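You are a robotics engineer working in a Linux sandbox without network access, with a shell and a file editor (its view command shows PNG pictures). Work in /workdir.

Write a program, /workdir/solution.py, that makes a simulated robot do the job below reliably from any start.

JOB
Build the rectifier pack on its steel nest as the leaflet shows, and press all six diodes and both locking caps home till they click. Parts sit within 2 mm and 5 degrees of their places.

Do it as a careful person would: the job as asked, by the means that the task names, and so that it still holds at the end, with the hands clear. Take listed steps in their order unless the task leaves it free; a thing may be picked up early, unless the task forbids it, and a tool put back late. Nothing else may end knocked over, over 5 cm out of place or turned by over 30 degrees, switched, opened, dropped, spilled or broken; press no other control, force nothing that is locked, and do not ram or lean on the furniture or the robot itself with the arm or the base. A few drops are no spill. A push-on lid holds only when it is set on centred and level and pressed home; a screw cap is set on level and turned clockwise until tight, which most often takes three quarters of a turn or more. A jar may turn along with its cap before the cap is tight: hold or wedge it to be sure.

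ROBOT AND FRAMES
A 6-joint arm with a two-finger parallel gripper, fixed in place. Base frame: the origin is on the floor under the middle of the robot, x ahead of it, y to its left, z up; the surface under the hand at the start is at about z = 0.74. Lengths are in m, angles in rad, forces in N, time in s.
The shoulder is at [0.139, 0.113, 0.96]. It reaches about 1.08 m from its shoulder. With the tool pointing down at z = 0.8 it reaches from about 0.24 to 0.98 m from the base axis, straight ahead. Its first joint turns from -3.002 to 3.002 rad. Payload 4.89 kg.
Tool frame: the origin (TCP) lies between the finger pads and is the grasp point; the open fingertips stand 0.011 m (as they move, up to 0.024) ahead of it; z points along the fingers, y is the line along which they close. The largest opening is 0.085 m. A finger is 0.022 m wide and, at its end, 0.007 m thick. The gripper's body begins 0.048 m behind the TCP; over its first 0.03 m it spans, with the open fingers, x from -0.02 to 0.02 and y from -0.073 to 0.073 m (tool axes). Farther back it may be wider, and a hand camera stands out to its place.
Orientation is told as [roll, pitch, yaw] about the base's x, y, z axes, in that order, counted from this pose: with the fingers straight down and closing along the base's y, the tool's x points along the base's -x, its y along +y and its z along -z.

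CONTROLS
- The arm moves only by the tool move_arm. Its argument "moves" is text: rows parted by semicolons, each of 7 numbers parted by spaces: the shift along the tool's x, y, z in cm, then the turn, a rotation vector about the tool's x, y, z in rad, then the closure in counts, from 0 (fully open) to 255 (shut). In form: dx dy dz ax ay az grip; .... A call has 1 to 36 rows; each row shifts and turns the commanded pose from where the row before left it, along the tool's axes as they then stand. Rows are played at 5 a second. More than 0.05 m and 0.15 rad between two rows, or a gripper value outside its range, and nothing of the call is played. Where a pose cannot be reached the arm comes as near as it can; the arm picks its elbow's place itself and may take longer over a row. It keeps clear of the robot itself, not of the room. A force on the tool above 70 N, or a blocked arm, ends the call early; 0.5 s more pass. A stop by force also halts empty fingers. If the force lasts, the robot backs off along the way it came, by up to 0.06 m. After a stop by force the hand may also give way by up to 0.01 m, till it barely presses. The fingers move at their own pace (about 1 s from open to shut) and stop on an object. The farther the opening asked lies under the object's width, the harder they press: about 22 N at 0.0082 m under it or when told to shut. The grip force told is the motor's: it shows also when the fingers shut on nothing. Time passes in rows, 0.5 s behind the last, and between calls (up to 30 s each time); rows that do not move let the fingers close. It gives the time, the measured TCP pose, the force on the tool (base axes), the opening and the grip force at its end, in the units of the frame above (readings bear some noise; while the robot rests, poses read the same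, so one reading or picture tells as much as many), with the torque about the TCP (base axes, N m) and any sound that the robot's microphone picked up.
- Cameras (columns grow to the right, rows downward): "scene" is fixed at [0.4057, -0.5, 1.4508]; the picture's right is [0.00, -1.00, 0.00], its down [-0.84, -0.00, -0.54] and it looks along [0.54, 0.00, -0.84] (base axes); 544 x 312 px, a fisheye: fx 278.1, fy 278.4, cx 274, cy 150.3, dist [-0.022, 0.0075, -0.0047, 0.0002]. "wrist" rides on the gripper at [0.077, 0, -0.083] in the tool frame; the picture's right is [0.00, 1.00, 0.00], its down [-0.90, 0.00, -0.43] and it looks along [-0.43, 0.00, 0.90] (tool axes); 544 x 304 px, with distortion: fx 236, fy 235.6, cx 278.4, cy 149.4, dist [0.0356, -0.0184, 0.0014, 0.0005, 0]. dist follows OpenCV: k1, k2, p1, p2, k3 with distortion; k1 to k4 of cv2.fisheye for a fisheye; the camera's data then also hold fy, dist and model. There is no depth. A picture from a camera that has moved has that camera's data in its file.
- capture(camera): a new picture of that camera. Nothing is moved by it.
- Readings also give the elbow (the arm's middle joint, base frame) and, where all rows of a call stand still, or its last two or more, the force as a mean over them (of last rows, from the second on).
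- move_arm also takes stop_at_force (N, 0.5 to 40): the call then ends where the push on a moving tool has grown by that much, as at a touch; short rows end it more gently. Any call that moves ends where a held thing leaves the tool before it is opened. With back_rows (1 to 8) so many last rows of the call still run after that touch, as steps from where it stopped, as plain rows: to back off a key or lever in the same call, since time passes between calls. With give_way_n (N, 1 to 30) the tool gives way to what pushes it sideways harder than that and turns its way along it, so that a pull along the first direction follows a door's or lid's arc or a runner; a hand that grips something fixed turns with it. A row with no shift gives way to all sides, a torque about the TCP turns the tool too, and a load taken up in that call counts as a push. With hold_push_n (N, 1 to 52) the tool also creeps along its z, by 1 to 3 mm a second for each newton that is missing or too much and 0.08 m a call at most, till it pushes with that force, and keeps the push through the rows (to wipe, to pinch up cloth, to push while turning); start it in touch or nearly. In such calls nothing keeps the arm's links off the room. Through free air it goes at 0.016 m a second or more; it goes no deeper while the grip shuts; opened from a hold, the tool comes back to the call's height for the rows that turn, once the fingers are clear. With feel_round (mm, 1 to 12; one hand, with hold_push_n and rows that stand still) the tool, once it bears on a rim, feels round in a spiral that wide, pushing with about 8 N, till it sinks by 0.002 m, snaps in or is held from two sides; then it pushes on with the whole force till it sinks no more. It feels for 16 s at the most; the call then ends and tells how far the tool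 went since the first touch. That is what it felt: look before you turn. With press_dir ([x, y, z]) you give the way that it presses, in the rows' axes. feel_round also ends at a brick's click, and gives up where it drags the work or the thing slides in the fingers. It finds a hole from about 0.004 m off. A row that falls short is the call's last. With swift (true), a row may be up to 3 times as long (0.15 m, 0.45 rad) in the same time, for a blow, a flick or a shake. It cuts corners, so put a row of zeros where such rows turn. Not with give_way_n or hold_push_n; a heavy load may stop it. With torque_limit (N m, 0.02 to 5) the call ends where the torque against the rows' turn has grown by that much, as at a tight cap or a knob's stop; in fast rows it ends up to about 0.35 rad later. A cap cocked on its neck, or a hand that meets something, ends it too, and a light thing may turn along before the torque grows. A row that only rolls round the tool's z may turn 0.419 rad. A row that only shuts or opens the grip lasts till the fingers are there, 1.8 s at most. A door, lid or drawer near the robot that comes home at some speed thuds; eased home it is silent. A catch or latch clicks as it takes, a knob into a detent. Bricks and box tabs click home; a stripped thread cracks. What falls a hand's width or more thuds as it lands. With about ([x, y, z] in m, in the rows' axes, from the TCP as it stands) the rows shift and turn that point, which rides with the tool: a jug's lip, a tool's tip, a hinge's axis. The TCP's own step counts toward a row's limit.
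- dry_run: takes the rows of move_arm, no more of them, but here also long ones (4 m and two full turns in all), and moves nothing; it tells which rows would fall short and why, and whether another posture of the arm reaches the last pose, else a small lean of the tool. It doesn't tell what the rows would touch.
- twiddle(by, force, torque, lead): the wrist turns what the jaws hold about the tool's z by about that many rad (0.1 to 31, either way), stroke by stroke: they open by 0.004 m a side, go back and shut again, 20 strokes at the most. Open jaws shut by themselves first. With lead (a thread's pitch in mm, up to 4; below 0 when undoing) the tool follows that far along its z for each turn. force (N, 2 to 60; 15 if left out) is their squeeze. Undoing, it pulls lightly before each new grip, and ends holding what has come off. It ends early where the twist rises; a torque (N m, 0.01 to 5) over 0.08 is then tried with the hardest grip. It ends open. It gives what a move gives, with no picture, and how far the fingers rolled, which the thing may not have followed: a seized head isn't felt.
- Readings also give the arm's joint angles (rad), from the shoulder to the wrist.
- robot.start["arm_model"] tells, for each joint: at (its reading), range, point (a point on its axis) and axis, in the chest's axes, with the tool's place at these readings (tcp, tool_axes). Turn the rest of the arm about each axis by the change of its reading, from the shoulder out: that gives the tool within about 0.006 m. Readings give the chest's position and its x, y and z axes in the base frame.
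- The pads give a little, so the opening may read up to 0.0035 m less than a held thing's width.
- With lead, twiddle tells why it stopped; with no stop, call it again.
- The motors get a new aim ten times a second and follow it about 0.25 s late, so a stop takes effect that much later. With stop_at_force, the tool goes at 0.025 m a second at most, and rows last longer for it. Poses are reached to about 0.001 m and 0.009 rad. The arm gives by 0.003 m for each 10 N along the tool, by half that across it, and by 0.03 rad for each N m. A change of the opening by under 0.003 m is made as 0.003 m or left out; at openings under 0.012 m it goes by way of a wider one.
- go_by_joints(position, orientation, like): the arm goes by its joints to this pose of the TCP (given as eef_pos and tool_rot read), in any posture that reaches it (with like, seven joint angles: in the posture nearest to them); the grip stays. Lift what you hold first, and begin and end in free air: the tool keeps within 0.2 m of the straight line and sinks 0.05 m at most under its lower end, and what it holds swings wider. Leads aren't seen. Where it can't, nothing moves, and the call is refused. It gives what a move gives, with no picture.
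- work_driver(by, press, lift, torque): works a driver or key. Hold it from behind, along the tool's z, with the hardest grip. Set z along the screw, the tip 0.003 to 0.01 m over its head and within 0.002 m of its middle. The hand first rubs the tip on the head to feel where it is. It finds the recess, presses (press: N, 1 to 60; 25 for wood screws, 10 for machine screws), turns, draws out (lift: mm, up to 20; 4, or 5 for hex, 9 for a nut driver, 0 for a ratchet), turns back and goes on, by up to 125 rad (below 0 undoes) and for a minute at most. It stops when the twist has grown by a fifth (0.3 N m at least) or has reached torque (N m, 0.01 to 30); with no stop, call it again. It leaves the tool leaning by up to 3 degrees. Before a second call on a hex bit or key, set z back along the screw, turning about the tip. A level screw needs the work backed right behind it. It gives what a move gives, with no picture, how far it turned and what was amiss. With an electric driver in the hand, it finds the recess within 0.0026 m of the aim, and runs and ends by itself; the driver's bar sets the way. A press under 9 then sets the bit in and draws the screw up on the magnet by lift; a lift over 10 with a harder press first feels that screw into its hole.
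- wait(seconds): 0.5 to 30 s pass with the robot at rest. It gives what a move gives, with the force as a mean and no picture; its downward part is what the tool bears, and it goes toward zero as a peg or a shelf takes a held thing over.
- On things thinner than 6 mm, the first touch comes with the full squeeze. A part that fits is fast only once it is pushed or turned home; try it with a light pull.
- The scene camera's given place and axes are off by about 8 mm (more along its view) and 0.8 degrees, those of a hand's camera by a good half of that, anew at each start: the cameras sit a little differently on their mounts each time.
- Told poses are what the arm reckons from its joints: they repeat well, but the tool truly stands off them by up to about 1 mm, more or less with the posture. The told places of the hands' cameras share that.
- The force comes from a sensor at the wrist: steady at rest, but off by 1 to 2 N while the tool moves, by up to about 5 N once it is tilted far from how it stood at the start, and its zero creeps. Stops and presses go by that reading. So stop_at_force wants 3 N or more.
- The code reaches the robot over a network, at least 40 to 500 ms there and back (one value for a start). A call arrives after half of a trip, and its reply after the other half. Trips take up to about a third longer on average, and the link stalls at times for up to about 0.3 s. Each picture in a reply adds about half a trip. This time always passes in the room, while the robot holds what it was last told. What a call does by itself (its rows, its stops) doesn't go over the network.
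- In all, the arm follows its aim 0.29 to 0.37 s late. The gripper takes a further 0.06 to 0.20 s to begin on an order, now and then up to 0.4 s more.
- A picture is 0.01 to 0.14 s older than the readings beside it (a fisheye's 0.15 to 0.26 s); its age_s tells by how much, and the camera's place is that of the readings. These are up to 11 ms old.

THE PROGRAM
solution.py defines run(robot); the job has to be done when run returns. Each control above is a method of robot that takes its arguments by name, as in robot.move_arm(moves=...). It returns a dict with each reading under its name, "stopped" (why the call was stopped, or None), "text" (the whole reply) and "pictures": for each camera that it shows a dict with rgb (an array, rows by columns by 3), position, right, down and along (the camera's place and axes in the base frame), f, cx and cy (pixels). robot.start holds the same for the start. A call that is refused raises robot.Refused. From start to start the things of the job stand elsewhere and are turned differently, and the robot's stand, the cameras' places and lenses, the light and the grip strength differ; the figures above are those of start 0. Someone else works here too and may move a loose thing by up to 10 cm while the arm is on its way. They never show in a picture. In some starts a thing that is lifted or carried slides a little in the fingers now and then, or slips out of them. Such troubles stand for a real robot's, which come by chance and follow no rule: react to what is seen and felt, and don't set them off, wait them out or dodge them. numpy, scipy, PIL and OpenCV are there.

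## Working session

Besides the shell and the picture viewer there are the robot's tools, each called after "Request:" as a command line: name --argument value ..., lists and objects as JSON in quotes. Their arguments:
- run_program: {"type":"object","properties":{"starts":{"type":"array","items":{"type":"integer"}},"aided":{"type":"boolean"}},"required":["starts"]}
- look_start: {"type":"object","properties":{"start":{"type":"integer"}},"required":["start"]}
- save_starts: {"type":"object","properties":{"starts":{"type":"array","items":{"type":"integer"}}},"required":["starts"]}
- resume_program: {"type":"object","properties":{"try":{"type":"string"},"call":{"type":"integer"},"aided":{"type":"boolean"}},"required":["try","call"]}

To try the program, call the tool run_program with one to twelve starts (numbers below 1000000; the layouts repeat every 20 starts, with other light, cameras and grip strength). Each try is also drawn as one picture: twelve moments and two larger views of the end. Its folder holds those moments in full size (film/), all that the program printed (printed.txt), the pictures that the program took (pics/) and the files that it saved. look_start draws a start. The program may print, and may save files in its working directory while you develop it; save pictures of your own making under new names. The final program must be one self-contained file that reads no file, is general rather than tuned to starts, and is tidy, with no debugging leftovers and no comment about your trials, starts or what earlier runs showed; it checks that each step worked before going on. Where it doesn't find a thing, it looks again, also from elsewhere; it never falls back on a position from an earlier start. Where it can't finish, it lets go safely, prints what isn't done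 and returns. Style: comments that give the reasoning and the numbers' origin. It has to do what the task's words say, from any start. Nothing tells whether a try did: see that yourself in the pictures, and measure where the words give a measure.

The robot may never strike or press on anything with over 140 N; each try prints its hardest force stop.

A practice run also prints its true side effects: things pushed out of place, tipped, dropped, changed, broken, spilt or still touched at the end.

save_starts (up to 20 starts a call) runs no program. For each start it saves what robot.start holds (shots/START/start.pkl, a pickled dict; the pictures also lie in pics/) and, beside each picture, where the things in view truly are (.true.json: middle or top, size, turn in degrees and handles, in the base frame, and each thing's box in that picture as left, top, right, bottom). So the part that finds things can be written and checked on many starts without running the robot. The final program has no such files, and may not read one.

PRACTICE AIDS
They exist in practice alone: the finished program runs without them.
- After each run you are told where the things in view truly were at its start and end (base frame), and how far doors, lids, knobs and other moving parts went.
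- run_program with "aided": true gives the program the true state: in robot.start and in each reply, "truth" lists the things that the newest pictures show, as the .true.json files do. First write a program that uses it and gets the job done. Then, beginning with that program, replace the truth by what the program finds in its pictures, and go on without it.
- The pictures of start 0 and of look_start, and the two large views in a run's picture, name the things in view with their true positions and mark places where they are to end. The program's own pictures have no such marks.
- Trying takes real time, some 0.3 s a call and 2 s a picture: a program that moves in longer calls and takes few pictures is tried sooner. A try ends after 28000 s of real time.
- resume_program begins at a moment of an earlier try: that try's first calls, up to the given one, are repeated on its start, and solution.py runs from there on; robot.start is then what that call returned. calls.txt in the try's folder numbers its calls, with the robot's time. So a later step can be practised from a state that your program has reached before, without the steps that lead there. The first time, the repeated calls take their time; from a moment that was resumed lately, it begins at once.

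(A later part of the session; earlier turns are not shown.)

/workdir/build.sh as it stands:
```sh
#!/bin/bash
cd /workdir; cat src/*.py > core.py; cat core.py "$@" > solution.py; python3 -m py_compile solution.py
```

```bash
cd /workdir && cat src/60_find.py src/70_grips.py
```

```text
# ---------------------------------------------------------------- finding loose parts

# Seen from close by, true diodes score 0.67 or more and true caps 0.94 or more.
LEAST_LIKENESS = {BLACK: 0.55, RED: 0.55, CAP: 0.8}


def radius_of(shape):
    return shape.drums[:, 4].max()


def is_upright(T):
    return T[2, 2] > 0.9


def middle_of(shape, T):
    return T[:3, 3] if shape.ring else apply(T, UP * shape.length / 2)


def outline_of(shape, T):
    return apply(T, shape.outline)


def lying(shape, place, yaw):
    """A diode or cap on its side with its middle over a place and its top toward yaw."""
    return pose(place + UP * radius_of(shape) - polar(shape.length / 2, yaw), rot(UP * yaw) @ rot([0, np.pi / 2, 0]))


def at_rest(shape, T, z):
    """How a part that is let go at T comes to rest at the height z."""
    if shape.ring or T[2, 2] > 0.7:
        return flat([*T[:2, 3], z], heading(T[:3, 0]))
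    if shape is CAP and T[2, 2] < -0.7:
        return pose([*T[:2, 3], z + shape.length], FINGERS_DOWN)
    return lying(shape, np.r_[middle_of(shape, T)[:2], z], heading(T[:3, 2]))


def find_plate(bench, picture, shape):
    """The plate's pose on the bench as the picture shows it, with a score, in a list of one or none."""
    top = raised(bench.nest, shape.ring[3])
    plan = PlanView(top, (-0.3, 0.3), (bench.sides[0], 0.5), 2.5 * MM)
    votes, seen = plan.draw(picture, picture.colours[shape.colour] - picture.mat)
    votes = votes * seen
    votes[bench.hidden(picture.eye, plan.points, bench.solids, MM)] = -0.3
    score, T = search_outline(plan, votes, shape, np.arange(0, 360, 5) * DEG)
    if score < 0.5:
        return []
    T = raised(T, -shape.ring[3])
    T = fit(shape, T, [picture], [4 * MM, 4 * MM, 0, 0, 0, 5 * DEG], (6, 3, 2, 1.5), bench.solids)
    return [(score, T)] if picture.agreement(shape, T, bench.solids) > 0.3 else []


def loose_plate(shape, guesses, pictures, others=()):
    """Agreement and pose of a plate that is within some 8 mm and 10 degrees of one of the guesses."""
    fits = [fit(shape, T, pictures, [5 * MM] * 3 + [8 * DEG] * 3, (10, 6, 3, 2, 1.5), others) for T in guesses]
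    scores = [np.mean([picture.agreement(shape, T, others) for picture in pictures]) for T in fits]
    return max(scores), fits[np.argmax(scores)]


def held_plate(picture, shape, held):
    """Agreement and pose of a plate in the fingers. True fits reach 0.66 or more, false ones 0.45 at most."""
    axes = picture.tool[:3, :3]
    slides = lattice(np.arange(-4, 4.1) * MM, np.arange(-2, 2.1) * MM, [0], [0], [0], np.arange(-4, 4.1) * DEG)
    T = best_shift(shape, picture.tool @ held, picture, slides @ np.kron(np.eye(2), axes).T)
    T = fit(shape, T, [picture], [2 * MM, MM, MM, DEG, DEG, 2 * DEG], (3, 2, 1.5), axes=axes)
    if picture.agreement(shape, T) > 0.62:
        return picture.agreement(shape, T), T
    pivot = pose(UP * (tip_ahead(picture.gap) - 3 * MM))  # it sinks, and swings about the pads' grip
    swings = lattice([0], [0], [0, 4 * MM], np.array([-8, 0, 8]) * DEG, np.arange(-42, 43, 7) * DEG, [0])
    return loose_plate(shape, [picture.tool @ nudged(pivot, swing) @ inv(pivot) @ held for swing in swings], [picture])


def loose_colour(bench, picture, shape):
    """Pixels with the colour of a cap or a diode that nothing on the pack accounts for."""
    mask = ((picture.telling(shape) > 0.4) & picture.open).astype(np.uint8)
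    patches = [outline_of(other, T) for other, T in bench.solids if other.skin]
    patches += [apply(T @ flat(tab[:3], tab[3]), lattice(*[[-1, 1]] * 3) * tab[4:])
                for other, T in bench.solids if other is FRAME for tab in other.boxes]
    for patch in patches:
        hull = cv2.convexHull(np.round(picture.project(patch)).astype(np.int32))
        cv2.polylines(cv2.fillConvexPoly(mask, hull, 0), [hull], True, 0, 4)
    return mask


def blobs(bench, picture, shape):
    """Lines of sight to the patches with about the size and colour of a cap or a diode's base."""
    count, _, stats, middles = cv2.connectedComponentsWithStats(loose_colour(bench, picture, shape))
    taken = []
    for area, middle in sorted(zip(stats[1:, cv2.CC_STAT_AREA], middles[1:]), key=lambda blob: -blob[0]):
        if area < 6:
            break
        ray = picture.rays([middle])
        point = picture.ground(ray, bench.z + 6 * MM)[0]
        size = area * (apply(inv(picture.eye), point)[2] / picture.data["f"] / MM) ** 2 / np.linalg.norm(ray)
        x, y, _ = apply(inv(bench.nest), point)
        steep = unit(picture.eye[:3, 3] - point)[2] > 0.5
        on_bench = abs(x) < 0.3 and bench.sides[0] < y < 0.5 and not bench.on_board(picture, point)
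        fresh = all(apart(point, other) > 8 * MM for other in taken)
        if steep and on_bench and fresh and (60 if shape is CAP else 4) < size < 600:
            taken.append(point)
            yield ray


def cap_marks(picture, T):
    """Above 0 where the picture has a cap's marks the right way round: a groove 8.4 mm up, a hole underneath."""
    grey, sight, angles = picture.sharp.mean(2), unit(apply(inv(T), picture.eye[:3, 3])), spaced(-np.pi, np.pi, 40)

    def ring(radius, z):
        return picture.sample(grey, picture.project(apply(T, polar(radius, angles, z) * MM))) + 1

    facing = np.maximum(polar(1, angles) @ sight - 0.35, 0)
    groove = (1 - ring(7, 8.4) / np.minimum(ring(7, 7), ring(7, 9.7))) @ facing / (facing.sum() + 1)
    end = 12 * (sight[2] > 0)
    hole = 1 - min(ring(radius, end).min() for radius in (0.5, 1.5, 2.5)) / np.median(ring(5, end))
    return 2 * np.clip(groove, 0, 0.1) - np.clip(3 * sight[2], -1, 1) * (np.clip(hole, 0, 0.35) - 0.17) / 2


def cap_pose(pictures, guesses, spread, others=()):
    """Likeness and pose of a cap near one of the guesses: its outline gives the axis, its marks the top end."""
    def score(T):
        return sum(picture.agreement(CAP, T, others) + cap_marks(picture, T) for picture in pictures)

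    ends = (np.eye(4), pose(UP * CAP.length, FINGERS_DOWN))
    T = max((fit(CAP, T @ end, pictures, spread, (3, 2, 1.5), others) for T in guesses for end in ends), key=score)
    return np.mean([picture.likeness(CAP, T, others=others) for picture in pictures]), T


def round_pose(picture, shape, place):
    """Likeness and pose of a diode or cap at about this place on the mat."""
    wide, fine = (lattice(steps * MM, steps * MM, [0]) for steps in (np.arange(-8, 8.1), np.arange(-1.2, 1.3, 0.3)))
    poses = [lying(shape, place, yaw) for yaw in np.arange(0, 180 if shape is CAP else 360, 20) * DEG]
    guesses = sorted((most_like(shape, T, picture, wide) for T in poses), key=lambda guess: -guess[0])
    guesses = [T for _, T in [most_like(shape, flat(place), picture, wide)] + guesses]
    if shape is CAP:
        return cap_pose([picture], guesses, [1.5 * MM, 1.5 * MM, 0, 0, 0, 10 * DEG])
    found = []
    for T in guesses[:4]:
        turns = np.zeros(1) if is_upright(T) else np.arange(-10, 11, 5) * DEG
        turned = [nudged(T, np.r_[-6 * MM * turn * np.cross(UP, T[:3, 2]), UP * turn]) for turn in turns]
        score, T = max((most_like(shape, T, picture, fine) for T in turned), key=lambda guess: guess[0])
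        found.append((score, fit(shape, T, [picture], [0.5 * MM, 0.5 * MM, 0, 0, 0, turns.max() / 3], (1.5,))))
    return max(found, key=lambda guess: guess[0])


def find_round(bench, picture, shape):
    """Scores and poses of the diodes of one colour, or caps, that the picture shows on the mat."""
    found = []
    for ray in blobs(bench, picture, shape):
        point = picture.ground(ray, bench.z + 6 * MM)
        if not bench.hidden(picture.eye, point, bench.solids, 0.0)[0]:
            score, T = round_pose(picture, shape, point[0] - UP * 6 * MM)
            shown = picture.shows(picture.project(apply(T, shape.edges[:, :3]))).mean()
            if score > LEAST_LIKENESS[shape] and shown > 0.7:
                found.append((score, T))
    return found


def find(bench, picture, shape):
    return (find_plate if shape.ring else find_round)(bench, picture, shape)


# ---------------------------------------------------------------- finding parts that have fallen on something

def free_pose(bench, pictures, shape, point):
    """Likeness and pose of a diode or cap near a point, in any attitude, from two pictures."""
    others = bench.solids
    floor = bench.z + np.clip(NEST.height(apply(inv(bench.nest), [point]), -5 * MM)[0], 0, NEST_TOP)
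    point = np.r_[point[:2], max(point[2], floor + 6 * MM)]

    def best(axes, middle, shifts):
        T = pose(middle - axes[:, 2] * shape.length / 2, axes)
        scores = np.array([picture.likeness(shape, T, shifts, others) for picture in pictures])
        score = (scores.mean(0) + scores.min(0)) / 2
        score *= outline_of(shape, T)[:, 2].min() + shifts[:, 2] > floor - MM
        return score.max(), shifted(T, shifts[score.argmax()])

    wide, fine = (lattice(*[steps * MM] * 3) for steps in (np.arange(-6, 6.1, 1.5), np.arange(-1.5, 1.6, 0.5)))
    guesses = [best(axes, point, wide) for axes in attitudes(((25, 6), (55, 10), (90, 14), (120, 10)))]
    if shape is CAP:
        return cap_pose(pictures, [T for _, T in guesses], [2 * MM] * 3 + [12 * DEG] * 3, others)
    found = []
    for score, T in sorted(guesses, key=lambda guess: -guess[0])[:3]:
        for step in (10 * DEG, 5 * DEG):
            turns = lattice([-step, 0, step], [-step, 0, step], [0])
            score, T = max((best(T[:3, :3] @ rot(turn), middle_of(shape, T), fine) for turn in turns),
                           key=lambda guess: guess[0])
        found.append((score, T))
    return max(found, key=lambda guess: guess[0])


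def stray_rounds(bench, pictures, shape, known):
    """Scores and poses of diodes or caps other than the known; a blob's depth is where the other picture has colour too."""
    taken = [middle_of(shape, T) for T in known]
    for first, second in (pictures, pictures[::-1]):
        colour = cv2.GaussianBlur(loose_colour(bench, second, shape).astype(np.float32), (0, 0), 3)
        for ray in blobs(bench, first, shape):
            line = np.vstack([first.ground(ray, bench.z + z) for z in np.arange(4, 60) * MM])
            likely = second.sample(colour, second.project(line)) * (line[:, 2] > bench.top(line) - 10 * MM)
            point = line[likely.argmax()]
            if likely.max() > 0.05 and all(np.linalg.norm(point - other) > 9 * MM for other in taken):
                taken.append(point)
                score, T = free_pose(bench, pictures, shape, point)
                fitted = [middle_of(other, place) for other, place in bench.solids if other.skin]
                if all(np.linalg.norm(middle_of(shape, T) - other) > 9 * MM for other in fitted):
                    yield score, T


def attitudes(tilts):
    """Upright, and for each (tilt in degrees, count) so many attitudes that lean all round."""
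    return [np.eye(3)] + [rot(UP * yaw) @ rot([0, tilt * DEG, 0])
                          for tilt, count in tilts for yaw in spaced(0, 2 * np.pi, count)]


def ring_guesses(bench, pictures, shape):
    """Where a plate's two arcs may lie, best first: each edge pixel votes for the centres that it would fit."""
    cell, low, size = 3 * MM, np.r_[pictures[0].ground(np.array([UP]), bench.z)[0, :2] - 0.18, bench.z - 0.015], (120, 120, 32)
    edges = []
    for picture in pictures:
        rows, columns = np.nonzero(cv2.Canny(picture.soft.clip(0, 255).astype(np.uint8), 15, 40) * picture.open)
        xx, xy, yy = (cv2.blur(image, (3, 3))[rows, columns] for image in picture.slopes)
        along = polar(1, np.arctan2(2 * xy, xx - yy) / 2 + np.pi / 2)[:, :2]
        rays = picture.rays(np.c_[columns, rows])
        across = np.cross(rays, picture.rays(np.c_[columns, rows] + along)) @ picture.eye[:3, :3].T
        edges.append((np.array([picture.ground(rays, bench.z + z) for z in np.arange(3, 70, 3) * MM]), across))
    guesses = []
    for axes in attitudes(((10, 6), (20, 12), (30, 18), (42, 18))):
        votes = np.zeros(np.prod(size), np.float32)
        for (points, across), radius, side in itertools.product(edges, shape.ring[:2], (-1, 1)):
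            centres = points + side * radius * unit(across - np.outer(across @ axes[:, 2], axes[:, 2]))
            cells = np.ravel_multi_index(((centres - low) / cell).astype(int).reshape(-1, 3).T, size, "clip")
            votes += np.bincount(cells, minlength=len(votes))
        votes = votes.reshape(size)[1:-1, 1:-1, 1:-1]
        votes = gaussian_filter(votes, 0.7) - gaussian_filter(votes, 2.5)
        for _ in range(2):
            peak = np.unravel_index(votes.argmax(), votes.shape)
            centre = low + (np.array(peak) + 1.5) * cell
            guesses.append((votes[peak], pose(centre - axes[:, 2] * shape.ring[3], axes)))
            votes[tuple(slice(max(i - 4, 0), i + 5) for i in peak)] = 0
    return [T for _, T in sorted(guesses, key=lambda guess: -guess[0])]


def stray_plate(bench, pictures, shape):
    def rough_agreement(T):
        return sum(picture.match(shape, T, 6)[3].mean() for picture in pictures)

    guesses = []
    for T in ring_guesses(bench, pictures, shape)[:16]:
        guesses += sorted((T @ flat((0, 0, 0), yaw) for yaw in np.arange(0, 360, 10) * DEG), key=rough_agreement)[-3:]
    return loose_plate(shape, guesses, pictures, bench.solids)


def find_stray(bench, pictures, shape, known):
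    """The pose of a part that rests on something else than the mat, from two pictures; or None."""
    if shape.ring:
        score, T = stray_plate(bench, pictures, shape)
        return T if score > 0.45 and not is_near(T, at_rest(shape, T, bench.z), 2 * MM, 2.5 * DEG) else None
    found = [(score, T) for score, T in stray_rounds(bench, pictures, shape, known)
             if score > LEAST_LIKENESS[shape] - 0.1 and middle_of(shape, T)[2] > bench.z + 8.5 * MM]
    return max(found, key=lambda guess: guess[0])[1] if found else None


# ---------------------------------------------------------------- grips

TIPS_UP = 1.3 * MM  # fingertips over the underside of a plate or a lying part
# Fingertips over an upright part's underside: as high as can be, for the fins, but with 4.5 mm
# of the part between the pads, since they ride up over less than 2.5 mm.
GRIP_HEIGHT = {BLACK: 8.3 * MM, RED: 8.3 * MM, CAP: 6 * MM}
TILT = 62 * DEG  # a part let go 28 degrees off upright falls onto its base; it would topple from 49

# What a grip is good for: to put the part in its place, to tip it over, or only to bring it into the open.
PUT, TIP, SHIFT = "put", "tip", "shift"
# Lean in degrees and the pads' shift along themselves in mm; leaning pads take the part with their lower corner.
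ROUGH_HOLDS = ((0, 0), (0, 4), (0, -4), (0, 8), (0, -8), (10, -4), (-10, 4), (20, -6), (-20, 6), (35, -8), (-35, 8))


class Grip:
    """A way to hold a part: the tool's pose, the part's pose in the tool and its width between the pads."""

    def __init__(self, use, shape, T, tips, axes, width, cost=0.0):
        self.use, self.shape, self.width, self.cost = use, shape, width, cost
        self.tool = tips_at(tips, axes, width)
        self.held = inv(self.tool) @ T
        self.opening = width + 10 * MM
        self.measured = False  # whether a picture has shown the part in the fingers

    def tool_for(self, T):
        """The tool's pose that has the held part at T."""
        return T @ inv(self.held)


def plate_grips(use, shape, T, tips_up=TIPS_UP):
    """Across the ring, clear of any tabs; the flat inner pad meets the hollow side with both its edges."""
    inner, outer, half, _ = shape.ring
    near, last = np.sqrt(inner ** 2 - PAD_HALF ** 2), half - np.arcsin((PAD_HALF + 3 * MM) / inner)
    tabs = shape.boxes[np.hypot(*shape.boxes[:, :2].T) > outer, 3]
    return [Grip(use, shape, T, apply(T, polar((near + outer) / 2, angle, tips_up)),
                 T[:3, :3] @ hand_axes(angle + side * np.pi / 2), outer - near, abs(angle) + tips_up / MM)
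            for angle in np.arange(-80, 80.1, 2.5) * DEG for side in (-1, 1)
            if abs(angle) < last and (abs(tabs - angle) * outer > PAD_HALF + 4 * MM).all()]


def proper_grips(shape, T):
    """Grips that bring the job on, for a part that rests on the mat."""
    if shape.ring:
        return plate_grips(PUT, shape, T)
    if is_upright(T):
        width = 2 * shape.drums[shape.drums[:, 4] > MM, 4].min()
        return [Grip(PUT, shape, flat(T[:3, 3], yaw), T[:3, 3] + UP * GRIP_HEIGHT[shape], hand_axes(yaw), width)
                for yaw in np.arange(0, 360, 15) * DEG]
    if T[2, 2] < -0.9:  # a cap on its top is tipped onto its side first
        tips = T[:3, 3] + UP * (GRIP_HEIGHT[shape] - shape.length)
        return [Grip(TIP, shape, T, tips - polar(PAD_HALF - 4 * MM, yaw), hand_axes(yaw), 2 * radius_of(shape))
                for yaw in np.arange(0, 360, 15) * DEG]
    # Lying: with the camera on the side of its top, and its base just past the pads' edge, it can be stood up.
    base, grips = T[:3, 3] + UP * (TIPS_UP - radius_of(shape)), []
    for turn in (0, -8, 8, -16, 16):
        yaw = heading(-T[:3, 2]) + turn * DEG
        tips = base + polar(3 * MM, heading(T[:3, 2])) - polar(PAD_HALF - 2.5 * MM, yaw)
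        grips.append(Grip(TIP, shape, T, tips, hand_axes(yaw), width_along(shape, T, hand_axes(yaw)[:, 1]), abs(turn) / 3))
    return grips


def width_along(shape, T, way):
    return np.ptp(outline_of(shape, T) @ way)


def rough_grips(shape, T):
    """Any hold at all: from every side, near the pads' edge, leaning, or less deep."""
    if shape.ring:
        return plate_grips(SHIFT, shape, T) + plate_grips(SHIFT, shape, T, 2.8 * MM)
    outline, middle, grips = outline_of(shape, T), middle_of(shape, T), []
    depths = (TIPS_UP, 3.5 * MM) + (GRIP_HEIGHT[shape],) * int(abs(T[2, 2]) > 0.7)
    for yaw, (lean, along), up in itertools.product(np.arange(0, 360, 15) * DEG, ROUGH_HOLDS, depths):
        axes = hand_axes(yaw, lean * DEG)
        across = (outline - middle) @ axes[:, 1]
        tips = middle + axes[:, 1] * (across.max() + across.min()) / 2 + polar(along * MM, yaw)
        tips[2] = outline[:, 2].min() + up + PAD_HALF * abs(axes[2, 0])
        askew = abs(np.arcsin(T[:3, 2] @ axes[:, 1]))
        cost = 2 * min(askew, np.pi / 2 - askew + 0.3) + abs(lean) / 10 + abs(along) / 6 + up / MM / 3
        grips.append(Grip(SHIFT, shape, T, tips, axes, np.ptp(across), cost))
    return grips


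def pats(shape, T):
    """Tool poses that rest the shut fingertips on a part's body, each with the share of it that they cover."""
    outline, middle = outline_of(shape, T), middle_of(shape, T)
    top = outline[shape.outline[:, 2] < shape.length + 0.1 * MM, 2].max()
    for yaw, x, y in lattice(np.arange(0, 360, 15) * DEG, *[np.arange(-14, 15, 2) * MM] * 2):
        axes, tips = hand_axes(yaw), middle + [x, y, 0]
        beyond = (abs((outline - tips) @ axes[:, :2]) - [PAD_HALF, PAD_THICK]).max(1)
        firm, grazed = (np.max(outline[beyond < margin, 2], initial=0) for margin in (-1.5 * MM, 0.5 * MM))
        if firm > top - 1.5 * MM and grazed < top + MM:  # not on a lead
            yield tips_at(np.r_[tips[:2], grazed], axes, 0), np.mean(beyond < 0)
```

```bash
cd /workdir && cat src/80_hand.py
```

```text
# ---------------------------------------------------------------- fetching

NARROW = 5 * MM  # an opening that hides little of the picture, and straddles a diode's lead
Sighting = collections.namedtuple("Sighting", "score T eye")
# Where to look for a part, as x and y in the nest's frame and the distance; together they cover the bench.
SEARCH = ((0, 0, 0.3), (-0.1, -0.2, 0.3), (-0.1, 0.2, 0.3), (0.13, -0.22, 0.3), (0.13, 0.15, 0.3),
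          (0.13, -0.04, 0.25), (-0.17, 0, 0.25), (0, -0.33, 0.25), (0, 0.35, 0.3))


class Hand:
    """Finds a loose part and ends with it between the fingers, the right way up."""

    def __init__(self, bench):
        self.bench, self.arm, self.camera = bench, bench.arm, bench.camera
        self.sightings = collections.defaultdict(list)
        self.grip = None
        self.balked = []  # poses that the fingers could not get down to
        self.last_place = None  # where the part in work was last between the fingers

    def forget(self, shape, T):
        middle = middle_of(shape, T)
        self.sightings[shape] = [seen for seen in self.sightings[shape]
                                 if not shape.ring and apart(middle, middle_of(shape, seen.T)) > 15 * MM]

    def expect(self, shape, T):
        """Notes where the hand has left a part: the first place to look."""
        self.forget(shape, T)
        self.sightings[shape].append(Sighting(2.0, T, raised(T, 1.0)))

    def remember(self, picture, shape):
        found = [Sighting(score, T, picture.eye) for score, T in find(self.bench, picture, shape)]
        for seen in sorted(found, key=lambda seen: seen.score):
            self.forget(shape, seen.T)
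            self.sightings[shape].append(seen)
        return found

    def seek(self, shape):
        """The surest sighting of such a part; with none, the mat is searched, and then all that stands on it."""
        bench = self.bench
        for thorough, (x, y, distance) in itertools.product((False, True), SEARCH):
            if self.sightings[shape]:
                break
            point = apply(bench.nest, [x, y, 0])
            if not thorough:
                self.arm.open_to(NARROW)
                self.remember(bench.look(bench.view(point, distance, bench.yaw, 15 * DEG)), shape)
            elif (stray := self.look_round(shape, point)) is not None:
                self.retrieve(shape, stray)
        if not self.sightings[shape]:
            raise Missing(f"no loose {shape.name} is to be seen")
        return max(self.sightings[shape], key=lambda seen: seen.score)

    def look_round(self, shape, point):
        """Looks at a place from two sides; returns the pose of a part that has come to rest on something there."""
        bench = self.bench
        self.arm.open_to(NARROW)
        target = np.r_[point[:2], bench.z + 20 * MM]
        pictures = [bench.look(bench.view(target, 0.19, bench.yaw + turn * DEG, 0)) for turn in (-45, 45)]
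        first, second = (self.remember(picture, shape) for picture in pictures)
        on_mat = [a.T for a in first for b in second if apart(middle_of(shape, a.T), middle_of(shape, b.T)) < 3 * MM]
        T = find_stray(bench, pictures, shape, on_mat)
        for seen in first + second:
            if T is not None and apart(middle_of(shape, seen.T), middle_of(shape, T)) < 40 * MM:
                self.forget(shape, seen.T)
        return T

    def retrieve(self, shape, T):
        """Brings a part that look_round has just seen down to the mat."""
        relief = self.bench.relief(self.arm.pose @ MOUNT @ self.camera.correction, [(shape, T)])
        room, grip = self.best_grip(rough_grips(shape, T), relief)
        if room < MM and not shape.ring and self.draw_out(shape, T, relief):
            raise Trouble(f"the {shape.name} had to be drawn out of a corner")
        if grip is None:
            raise Trouble(f"the hand has no room at the {shape.name}")
        self.take(grip)
        self.lay_aside()

    def draw_out(self, shape, T, relief):
        """Draws a diode or cap into the open under the shut fingertips; returns whether there was room for that."""
        arm, bench, middle = self.arm, self.bench, middle_of(shape, T)
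        ways = polar(30 * MM, np.arange(0, 360, 15) * DEG)
        paths = ways[:, None, None] * np.linspace(0, 1, 7)[:, None, None]
        openness = np.minimum(relief.room(middle + paths), 25 * MM).mean(1)
        choices = []
        for tool, cover in pats(shape, T):
            room = relief.room(apply(raised(tool, -2 * MM), hand_points(0)) + paths).min(1)
            worth = np.minimum(room, 2 * MM) + 0.2 * openness + 5 * MM * cover - 1.0 * (room < 0.9 * MM)
            choices.append((worth.max(), tool, ways[worth.argmax()]))
        for worth, tool, way in sorted(choices, key=lambda choice: -choice[0]):
            if worth > 0 and bench.clear(tool, 0) and self.untried(tool):
                self.balked.append(tool)  # should the part stay, the next touch is another one
                self.last_place = middle + way / 2
                arm.open_to(0)
                bench.travel(raised(tool, 25 * MM))
                if arm.feel(-UP * 28 * MM, 3):
                    arm.feel(-UP * 1.5 * MM, 8)  # about 3 N: the rubber holds better than the steel below
                    arm.feel(way, 12, 2 * MM)
                self.let_go(7 * MM)
                return True
        return False

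    def untried(self, tool):
        return not any(is_near(tool, T, 3 * MM, 20 * DEG) for T in self.balked)

    def best_grip(self, grips, relief, seat=None):
        """The grip with most room for the fingers, where the part lies and where it goes; and that room."""
        bench, best = self.bench, (-np.inf, 0.0, None)
        now = lean_and_yaw(self.arm.aim[:3, :3])[1]
        for grip in grips:
            gaps = grip.width + np.array([11, 8, 5]) * MM
            rooms = [min(relief.room(apply(grip.tool, hand_points(gap))), (gap - grip.width) / 2) for gap in gaps]
            grip.opening, room = gaps[np.argmax(rooms)], min(max(rooms), 4 * MM)
            poses = [grip.tool, bench.above(grip.tool)] + ([grip.tool_for(seat)] if grip.use == PUT else [])
            if grip.use == PUT and grip.shape.ring:
                room = min(room, 2 * relief.room(apply(poses[-1], hand_points(grip.width + 5 * MM))))
            yaw, then = heading(-grip.tool[:3, 0]), heading(-poses[-1][:3, 0])
            turning = 0.3 * abs(wrap(yaw - now)) + 0.4 * abs(wrap(yaw - then)) + 0.2 * abs(wrap(yaw - bench.yaw))
            score = room / MM - 20 * (room < MM) - grip.cost - turning
            if score > best[0] and self.untried(grip.tool) and all(bench.clear(T, grip.opening) for T in poses):
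                best = (score, room, grip)
        return best[1:]

    def choose_grip(self, shape, T, eye, seat):
        relief = self.bench.relief(eye, [(shape, T)])
        room, grip = self.best_grip(proper_grips(shape, T), relief, seat)
        if room < MM:
            more, rough = self.best_grip(rough_grips(shape, T), relief)
            grip = rough if grip is None or more >= MM else grip
        return grip

    def approach(self, shape, seat):
        """Goes above a part and looks, until the hand is right over the grip that the last look suggests."""
        arm, bench, fresh = self.arm, self.bench, False
        _, T, eye = self.seek(shape)
        for look in range(10):
            grip = self.choose_grip(shape, T, eye, seat)
            self.forget(shape, T)
            self.last_place = middle_of(shape, T)
            if grip is None and fresh:
                raise Trouble(f"the hand has no room at the {shape.name}")
            if grip is None:
                bench.travel(bench.view(middle_of(shape, T), 0.2, bench.yaw, 0))
            else:
                # Grips of equal worth may take turns from look to look; any close look will do for them.
                if fresh and (look > 2 or is_near(bench.above(grip.tool), arm.aim, 12 * MM, 25 * DEG)):
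                    return grip
                bench.travel(bench.above(grip.tool))
                arm.open_to(grip.opening)
            found = [seen for seen in self.remember(bench.look(), shape) if apart(seen.T[:3, 3], T[:3, 3]) < 25 * MM]
            fresh = bool(found)
            _, T, eye = max(found, key=lambda seen: seen.score) if found else self.seek(shape)
        raise Trouble(f"the {shape.name} doesn't stay in its place")

    def take(self, grip):
        """Goes down on a part, by feel since someone may have moved it, grips it and lifts it."""
        arm, bench, shape = self.arm, self.bench, grip.shape
        T, way = grip.tool @ grip.held, grip.tool[:3, 2] * 30 * MM
        self.last_place = middle_of(shape, T)
        arm.open_to(grip.opening)
        bench.travel(shifted(grip.tool, -way))
        arm.feel(way, 5, 2.5 * MM)
        rough = grip.use == SHIFT
        if arm.pose[2, 3] - grip.tool[2, 3] > (4 if rough else 2) * MM:
            self.balked.append(grip.tool)
            raise Trouble(f"a finger came down on something beside the {shape.name}")
        arm.open_to(0)
        if not (8 * MM if rough else grip.width - 4 * MM) < arm.gap < grip.width + (4 if rough else 2.5) * MM:
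            raise Trouble(f"the fingers missed the {shape.name}")
        grip.tool, grip.held, grip.width = arm.pose, inv(arm.pose) @ T, arm.gap
        self.grip = grip
        if not shape.ring and not rough:
            grip.held[1, 3] = 0  # the pads centre it
            if grip.use == PUT:  # while it stands its height is sure, so one picture gives its place in the hand
                self.inspect(self.camera.take())
        arm.move(bench.aloft(raised(arm.aim, 20 * MM)), step=0.02)

    @property
    def holds(self):
        return self.grip is not None and self.arm.gap > min(self.grip.width - 3 * MM, 8 * MM)

    def inspect(self, picture):
        """Measures the held part's pose in the tool; raises Trouble if it is no longer as it was taken."""
        grip, axes = self.grip, picture.tool[:3, :3]
        shape, before = grip.shape, grip.held
        if not self.holds:
            raise Trouble(f"the {shape.name} has left the fingers")
        if shape.ring:
            score, T = held_plate(picture, shape, before)
            slid = score < 0.5 or -T[:3, 2] @ axes[:, 2] < np.cos(4 * DEG)
        else:
            score, T = most_like(shape, picture.tool @ before, picture, np.outer(np.arange(-6, 6.1, 0.25) * MM, axes[:, 0]))
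            spread = [MM, 0.3 * MM] + ([0.3 * MM, DEG, 2 * DEG, 0] if grip.use == TIP else [0] * 4)
            T = fit(shape, T, [picture], spread, (3, 2, 1.5), axes=axes)
            slid = grip.measured and not is_near(T, picture.tool @ before, MM, np.pi)
        grip.held, grip.measured = inv(picture.tool) @ T, True
        if slid:
            raise Trouble(f"the {shape.name} slid in the fingers")

    def free_spot(self, attitudes):
        """The tool's pose, in one of these attitudes (the first is best), that sets the held part on bare mat."""
        bench, grip = self.bench, self.grip
        relief, here, choices = bench.relief(), self.arm.tips, []
        spots = apply(bench.nest, lattice(np.arange(-0.17, 0.12, 0.01), np.arange(-0.3, 0.25, 0.01), [0]))
        # Near the nest's front there is most room for the arm; and a part is best not carried over other things.
        path = here + (spots - here)[:, None, None] * spaced(0, 1, 12)[:, None, None]
        path[..., 2] = bench.z + MM
        crossing = (relief.room(path) < 10 * MM).mean(1) * np.hypot(*(spots - here)[:, :2].T)
        cost = 0.1 * np.linalg.norm(spots - apply(bench.nest, [-0.1, 0, 0]), axis=1) + 0.15 * crossing
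        for rank, axes in enumerate(attitudes):
            part = pose((0, 0, 0), axes) @ grip.held
            outline, hand = outline_of(grip.shape, part), hand_points(grip.width + 16 * MM) @ axes.T
            shift = -np.r_[middle_of(grip.shape, part)[:2], min(outline[:, 2].min(), hand[:, 2].min())]
            room = np.minimum(relief.room(spots[:, None] + hand + shift) * 2,
                              relief.room(spots[:, None] + (outline[::4] + shift) * [1, 1, 0]))
            score = np.minimum(room, 38 * MM) - cost - rank * 1.5 * MM
            choices += [(s, pose(spot + shift, axes)) for s, spot, r in zip(score, spots, room) if r > 8 * MM]
        for _, T in sorted(choices, key=lambda choice: -choice[0]):
            if bench.clear(T, grip.opening) and bench.clear(bench.aloft(T), grip.opening):
                return T
        raise Trouble(f"there is no room to set the {grip.shape.name} down")

    def let_go(self, play):
        """Opens by so much and lifts the hand."""
        arm = self.arm
        self.grip, self.last_place = None, arm.tips
        arm.open_to(arm.gap + play)
        arm.move(self.bench.aloft(raised(arm.aim, 15 * MM)), step=0.015)

    def set_down(self, tool, doubt):
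        """Lowers the held part by feel over the last stretch and lets go; returns its pose."""
        arm, grip = self.arm, self.grip
        self.bench.travel(raised(tool, doubt))
        arm.feel(-UP * (doubt + 0.5 * MM), 3, 0.8 * MM)
        T = arm.pose @ grip.held
        self.let_go((6 if grip.shape.ring else 14) * MM)
        return T

    def lay_aside(self):
        """Sets the held part down in the open: a plate level, another part as it was taken."""
        grip = self.grip
        axes = grip.held[:3, :3].T if grip.shape.ring else grip.tool[:3, :3]
        yaw = lean_and_yaw(self.arm.axes)[1] - lean_and_yaw(axes)[1]
        attitudes = [rot(UP * (yaw + turn * DEG)) @ axes for turn in (0, 45, -45, 90, -90)]
        T = self.set_down(self.free_spot(attitudes), (30 if grip.shape.ring else 14) * MM)
        self.expect(grip.shape, at_rest(grip.shape, T, self.bench.z))

    def stand_up(self):
        """Tips the held part onto its base."""
        bench, grip = self.bench, self.grip
        # So far over, the arm can lean only to its left and keep its wrist off the bench.
        swing = self.arm.swing(tips_at(apply(bench.nest, [-0.1, 0.25, 0]), FINGERS_DOWN, 0))
        attitudes = [hand_axes(swing + turn * DEG, TILT) for turn in (90, 75, 60)]
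        bench.travel(raised(self.free_spot(attitudes), 30 * MM))
        picture = self.camera.take()
        self.inspect(picture)
        bench.note(picture, [(grip.shape, picture.tool @ grip.held)])
        self.expect(grip.shape, at_rest(grip.shape, self.set_down(self.free_spot(attitudes), 8 * MM), bench.z))

    def fetch(self, shape, seat):
        for _ in range(6):
            self.take(self.approach(shape, seat))
            if self.grip.use == PUT:
                return
            if self.grip.use == TIP:
                self.stand_up()
            else:
                self.lay_aside()
        raise Trouble(f"the {shape.name} won't come to stand where it can be taken")

    def free(self):
        """Ends with the hand empty and aloft."""
        if self.holds:
            self.lay_aside()
        elif self.grip or self.arm.closure == 255 or self.arm.tips[2] < self.bench.z + TRAVEL - 5 * MM:
            self.let_go(7 * MM if self.arm.closure == 255 or self.arm.gap < 8 * MM else 0)
```

```bash
cd /workdir && cat src/90_job.py; cat lg.sh
```

```text
# ---------------------------------------------------------------- building

POCKET_DEPTH = 3.5 * MM
PROUD = 1.3 * MM  # a diode or cap that has not clicked yet stands so much above its home
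ATTEMPTS = 16  # for each part

# A part, the plate it goes on, its pose there, and how far above that pose it first meets pin, post or pocket.
Step = collections.namedtuple("Step", "shape base place entry")


def round_place(point):
    """The pose of a diode or cap, turned so that the fingers close along the radius, where the fins leave room."""
    angle = heading(point)
    return flat(point, angle - np.copysign(np.pi / 2, angle))


def diode_steps(shape, sink, radius):
    return [Step(shape, sink, round_place(polar(radius, angle, sink.ring[3] - POCKET_DEPTH)), POCKET_DEPTH)
            for angle in POCKET_ANGLES]


STEPS = [Step(LARGE, NEST, pose(UP * NEST_TOP), 12 * MM),
         *diode_steps(BLACK, LARGE, 52 * MM),
         Step(FRAME, LARGE, pose(UP * 6 * MM), 22 * MM),
         Step(SMALL, LARGE, pose(UP * 14 * MM), 14 * MM),
         *diode_steps(RED, SMALL, 29 * MM),
         *[Step(CAP, LARGE, round_place(post * MM + UP * 20 * MM), 8 * MM) for post in POSTS]]


class Job:
    def __init__(self, robot):
        self.arm = Arm(robot)
        self.camera = Camera(self.arm)
        self.bench = Bench(self.arm, self.camera)
        self.hand = Hand(self.bench)
        self.to_do = list(STEPS)
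        self.tapped = False  # whether the plate in work has been tapped down

    def pose_of(self, plate):
        return next(T for shape, T in self.bench.solids if shape is plate)

    def refit(self, plate, picture, held):
        """Measures a built plate anew, in the same picture as the held part, so that the camera's errors cancel."""
        solids = self.bench.solids
        index = [shape for shape, _ in solids].index(plate)
        spread = [0.5 * MM, 0.5 * MM, 0, 0, 0, 0.3 * DEG]
        return fit(*solids[index], [picture], spread, (3, 2, 1.5), solids[index + 1:] + [held])

    def put(self, step):
        """Lowers the held part onto its place and lets go."""
        arm, bench, hand, grip = self.arm, self.bench, self.hand, self.hand.grip
        shape, base, place, entry = step
        goal = grip.tool_for(self.pose_of(base) @ place)
        hover = entry + 20 * MM  # clear of anything that may already be there
        for _ in range(2):
            bench.travel(raised(goal, hover))
            picture = self.camera.take()
            hand.inspect(picture)
            goal = grip.tool_for(self.refit(base, picture, (shape, picture.tool @ grip.held)) @ place)
            arm.move(raised(goal, hover - 3 * MM))
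            # A plate goes all the way. A diode or cap is let go short of its catch, with its foot in the
            # pocket or over the post, and drops the rest; the fingers may meet the fins even earlier.
            short, allowed = (-0.5 * MM, 1.5 * MM) if shape.ring else (2.3 * MM, 4.6 * MM)
            arm.feel(-UP * (hover - 3 * MM - short), 8, brisk=hover - entry - 6 * MM)
            left = arm.pose[2, 3] - goal[2, 3]
            self.note("left", left / MM, offset(arm.pose, goal) * 1000)
            if left < allowed:
                return hand.let_go(6 * MM)
            if left < entry - 6 * MM:  # it binds on the posts: lifting it would take the plate below along
                arm.feel(-UP * (left + 4 * MM), 18)
                return hand.let_go(6 * MM)
        raise Trouble(f"the {shape.name} won't go into its place")

    def note(self, *text):
        pass

    def look_at_pack(self):
        bench = self.bench
        self.arm.open_to(NARROW)
        return bench.look(bench.view(apply(bench.nest, [0.045, 0, 0.025]), 0.17, bench.yaw, 5 * DEG))

    def sits(self, step, picture):
        """The part's pose if the picture shows it in its place, else None."""
        shape, solids = step.shape, self.bench.solids
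        seat = self.pose_of(step.base) @ step.place
        if shape.ring:  # one that binds on the posts hangs by 5 degrees or more
            T = fit(shape, seat, [picture], [MM, MM, 2 * MM, 2 * DEG, 2 * DEG, 0.6 * DEG], (3, 2, 1.5))
            self.note("sits", picture.agreement(shape, T), offset(T, seat) * 1000)
            found = is_near(T, seat, 2 * MM, 3.5 * DEG) and picture.agreement(shape, T) > 0.5
            return at_rest(shape, T, seat[2, 3]) if found else None
        near = lattice(*[np.arange(-1.5, 1.6, 0.5) * MM] * 2, [0])
        score = most_like(shape, raised(seat, PROUD), picture, near, solids)[0]
        self.note("sits", score)
        return seat if score > (0.8 if shape is CAP else 0.45) else None

    def press(self, shape, T):
        """Presses a diode or cap home in one stroke, and returns whether it is home; it clicks at 11 to 18 N."""
        arm, bench = self.arm, self.bench
        tool = tips_at(apply(T, UP * shape.length), hand_axes(bench.yaw), NARROW)
        arm.open_to(NARROW)
        bench.travel(raised(tool, 12 * MM))
        touched = arm.feel(-UP * (10.5 * MM - PROUD), 4)
        height, arm.clicked = arm.pose[2, 3] - tool[2, 3], False
        if not touched or height < PROUD + 1.6 * MM:  # else it stands askew
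            for force in (26, 40):
                arm.feel(-UP * (force * 0.6 + 5) * MM, force, 0.8 * MM)  # the arm gives by 0.5 mm a newton
                height = arm.pose[2, 3] - tool[2, 3]
                self.note("press", height / MM)
                if height < (0.7 if arm.clicked else -0.6) * MM:  # home, or the fingers have slid past it
                    break
        self.hand.let_go(7 * MM)  # wider first: so narrow an opening may have shut on the lead
        return height < 2 * MM if arm.clicked else abs(height) < 0.6 * MM  # no click if it was home before

    def finish(self, picture):
        """Presses home and ticks off a part of the kind in work that sits in its place; returns whether one did."""
        for step in self.to_do:
            T = self.sits(step, picture) if step.shape is self.to_do[0].shape else None
            if T is not None and (step.shape.ring or self.press(step.shape, T)):
                self.bench.built.append((step.shape, inv(self.bench.nest) @ T))
                self.to_do = [other for other in self.to_do if other is not step]
                return True
        return False

    def tap_down(self, step):
        """Frees a plate that binds on its pins or posts: the fingers straddle one and the other in turn."""
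        arm, shape = self.arm, step.shape
        holes = (LARGE_HOLES if shape is LARGE else POSTS - [4, 0, 0]) * MM  # pads behind the small sink's fins
        arm.open_to(10 * MM)
        for hole in [*apply(self.pose_of(step.base) @ step.place, holes + UP * shape.ring[3])] * 2:
            self.bench.travel(tips_at(hole + UP * (step.entry + 6 * MM), hand_axes(self.bench.yaw), arm.gap))
            arm.feel(-UP * (step.entry + 9 * MM), 8)

    def recover(self, step):
        """Frees the hand and looks where the part has got to; returns whether it is in its place after all."""
        hand, seat = self.hand, self.pose_of(step.base) @ step.place
        hand.free()
        if hand.last_place is None:
            return False
        if apart(hand.last_place, self.bench.nest[:3, 3]) < 0.1 and self.finish(self.look_at_pack()):
            return True
        T = hand.look_round(step.shape, hand.last_place)
        if T is None:
            return False
        if step.shape.ring and is_near(at_rest(step.shape, T, seat[2, 3]), seat, 3 * MM, 4 * DEG) and not self.tapped:
            self.tapped = True
            self.tap_down(step)
            return self.recover(step)
        hand.retrieve(step.shape, T)
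        return False

    def add_next(self):
        """Adds one part to the pack."""
        hand, step = self.hand, self.to_do[0]
        hand.balked, self.tapped, searches = [], False, 0
        for attempt in range(ATTEMPTS):
            try:
                if attempt and self.recover(step):
                    return
                hand.fetch(step.shape, self.pose_of(step.base) @ step.place)
                self.put(step)
                if self.finish(self.look_at_pack()):
                    return
                raise Trouble(f"the {step.shape.name} doesn't sit in its place")
            except Trouble as trouble:
                searches += isinstance(trouble, Missing)
                if searches > 1:
                    raise
                print(f"Trying again: {trouble}")
        raise Trouble(f"the {step.shape.name} could not be fitted")

    def survey(self):
        for _ in range(3):
            try:
                return self.bench.survey()
            except Trouble as trouble:
                print(f"Trying again: {trouble}")
        raise Trouble("the nest could not be measured")

    def build(self):
        for picture in self.survey():
            for shape in (LARGE, FRAME, SMALL, BLACK, RED, CAP):
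                self.hand.remember(picture, shape)
        while self.to_do:
            self.add_next()

    def leave(self):
        """Sets down whatever is still held, if need be right below, and takes the hand well clear."""
        arm, hand = self.arm, self.hand
        with contextlib.suppress(Trouble):
            hand.free()
        with contextlib.suppress(Trouble):
            if hand.holds:
                arm.feel(UP * (self.bench.z - arm.tips[2]), 3, 2 * MM)
                hand.let_go(8 * MM)
        with contextlib.suppress(Trouble):
            arm.move(raised(arm.aim, max(0.0, self.bench.z + 0.16 - arm.tips[2])))


def run(robot):
    job = Job(robot)
    try:
        job.build()
        print("The pack is built; all six diodes and both caps are home.")
    except Trouble as trouble:
        print(f"Stopping: {trouble}. Not fitted: {', '.join(step.shape.name for step in job.to_do)}.")
    finally:
        job.leave()
#!/bin/bash
# lg.sh run [before after pattern]
f=runs/$1/log.txt
sed -e 's/; the commanded pose is now the measured one//' -e "s/{'stop_at_force': \([0-9]*\)}/<\1>/" -e 's/ z \[ 0.  0. -1.\]//' -e 's/\] move /] /' -e 's/  */ /g' $f | grep -v -e "^ grip" -e "\(travel\|open_to\|let_go\) tips [^a-z]*gap [0-9.]* F [^a-z]*$" | grep -B${2:-3} -A${3:-6} "${4:-Trying}" | cut -c1-170
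```

```bash
cd /workdir && ./build.sh dev/log.py && cp -r src old/src_019
```

```text
(no output)
```

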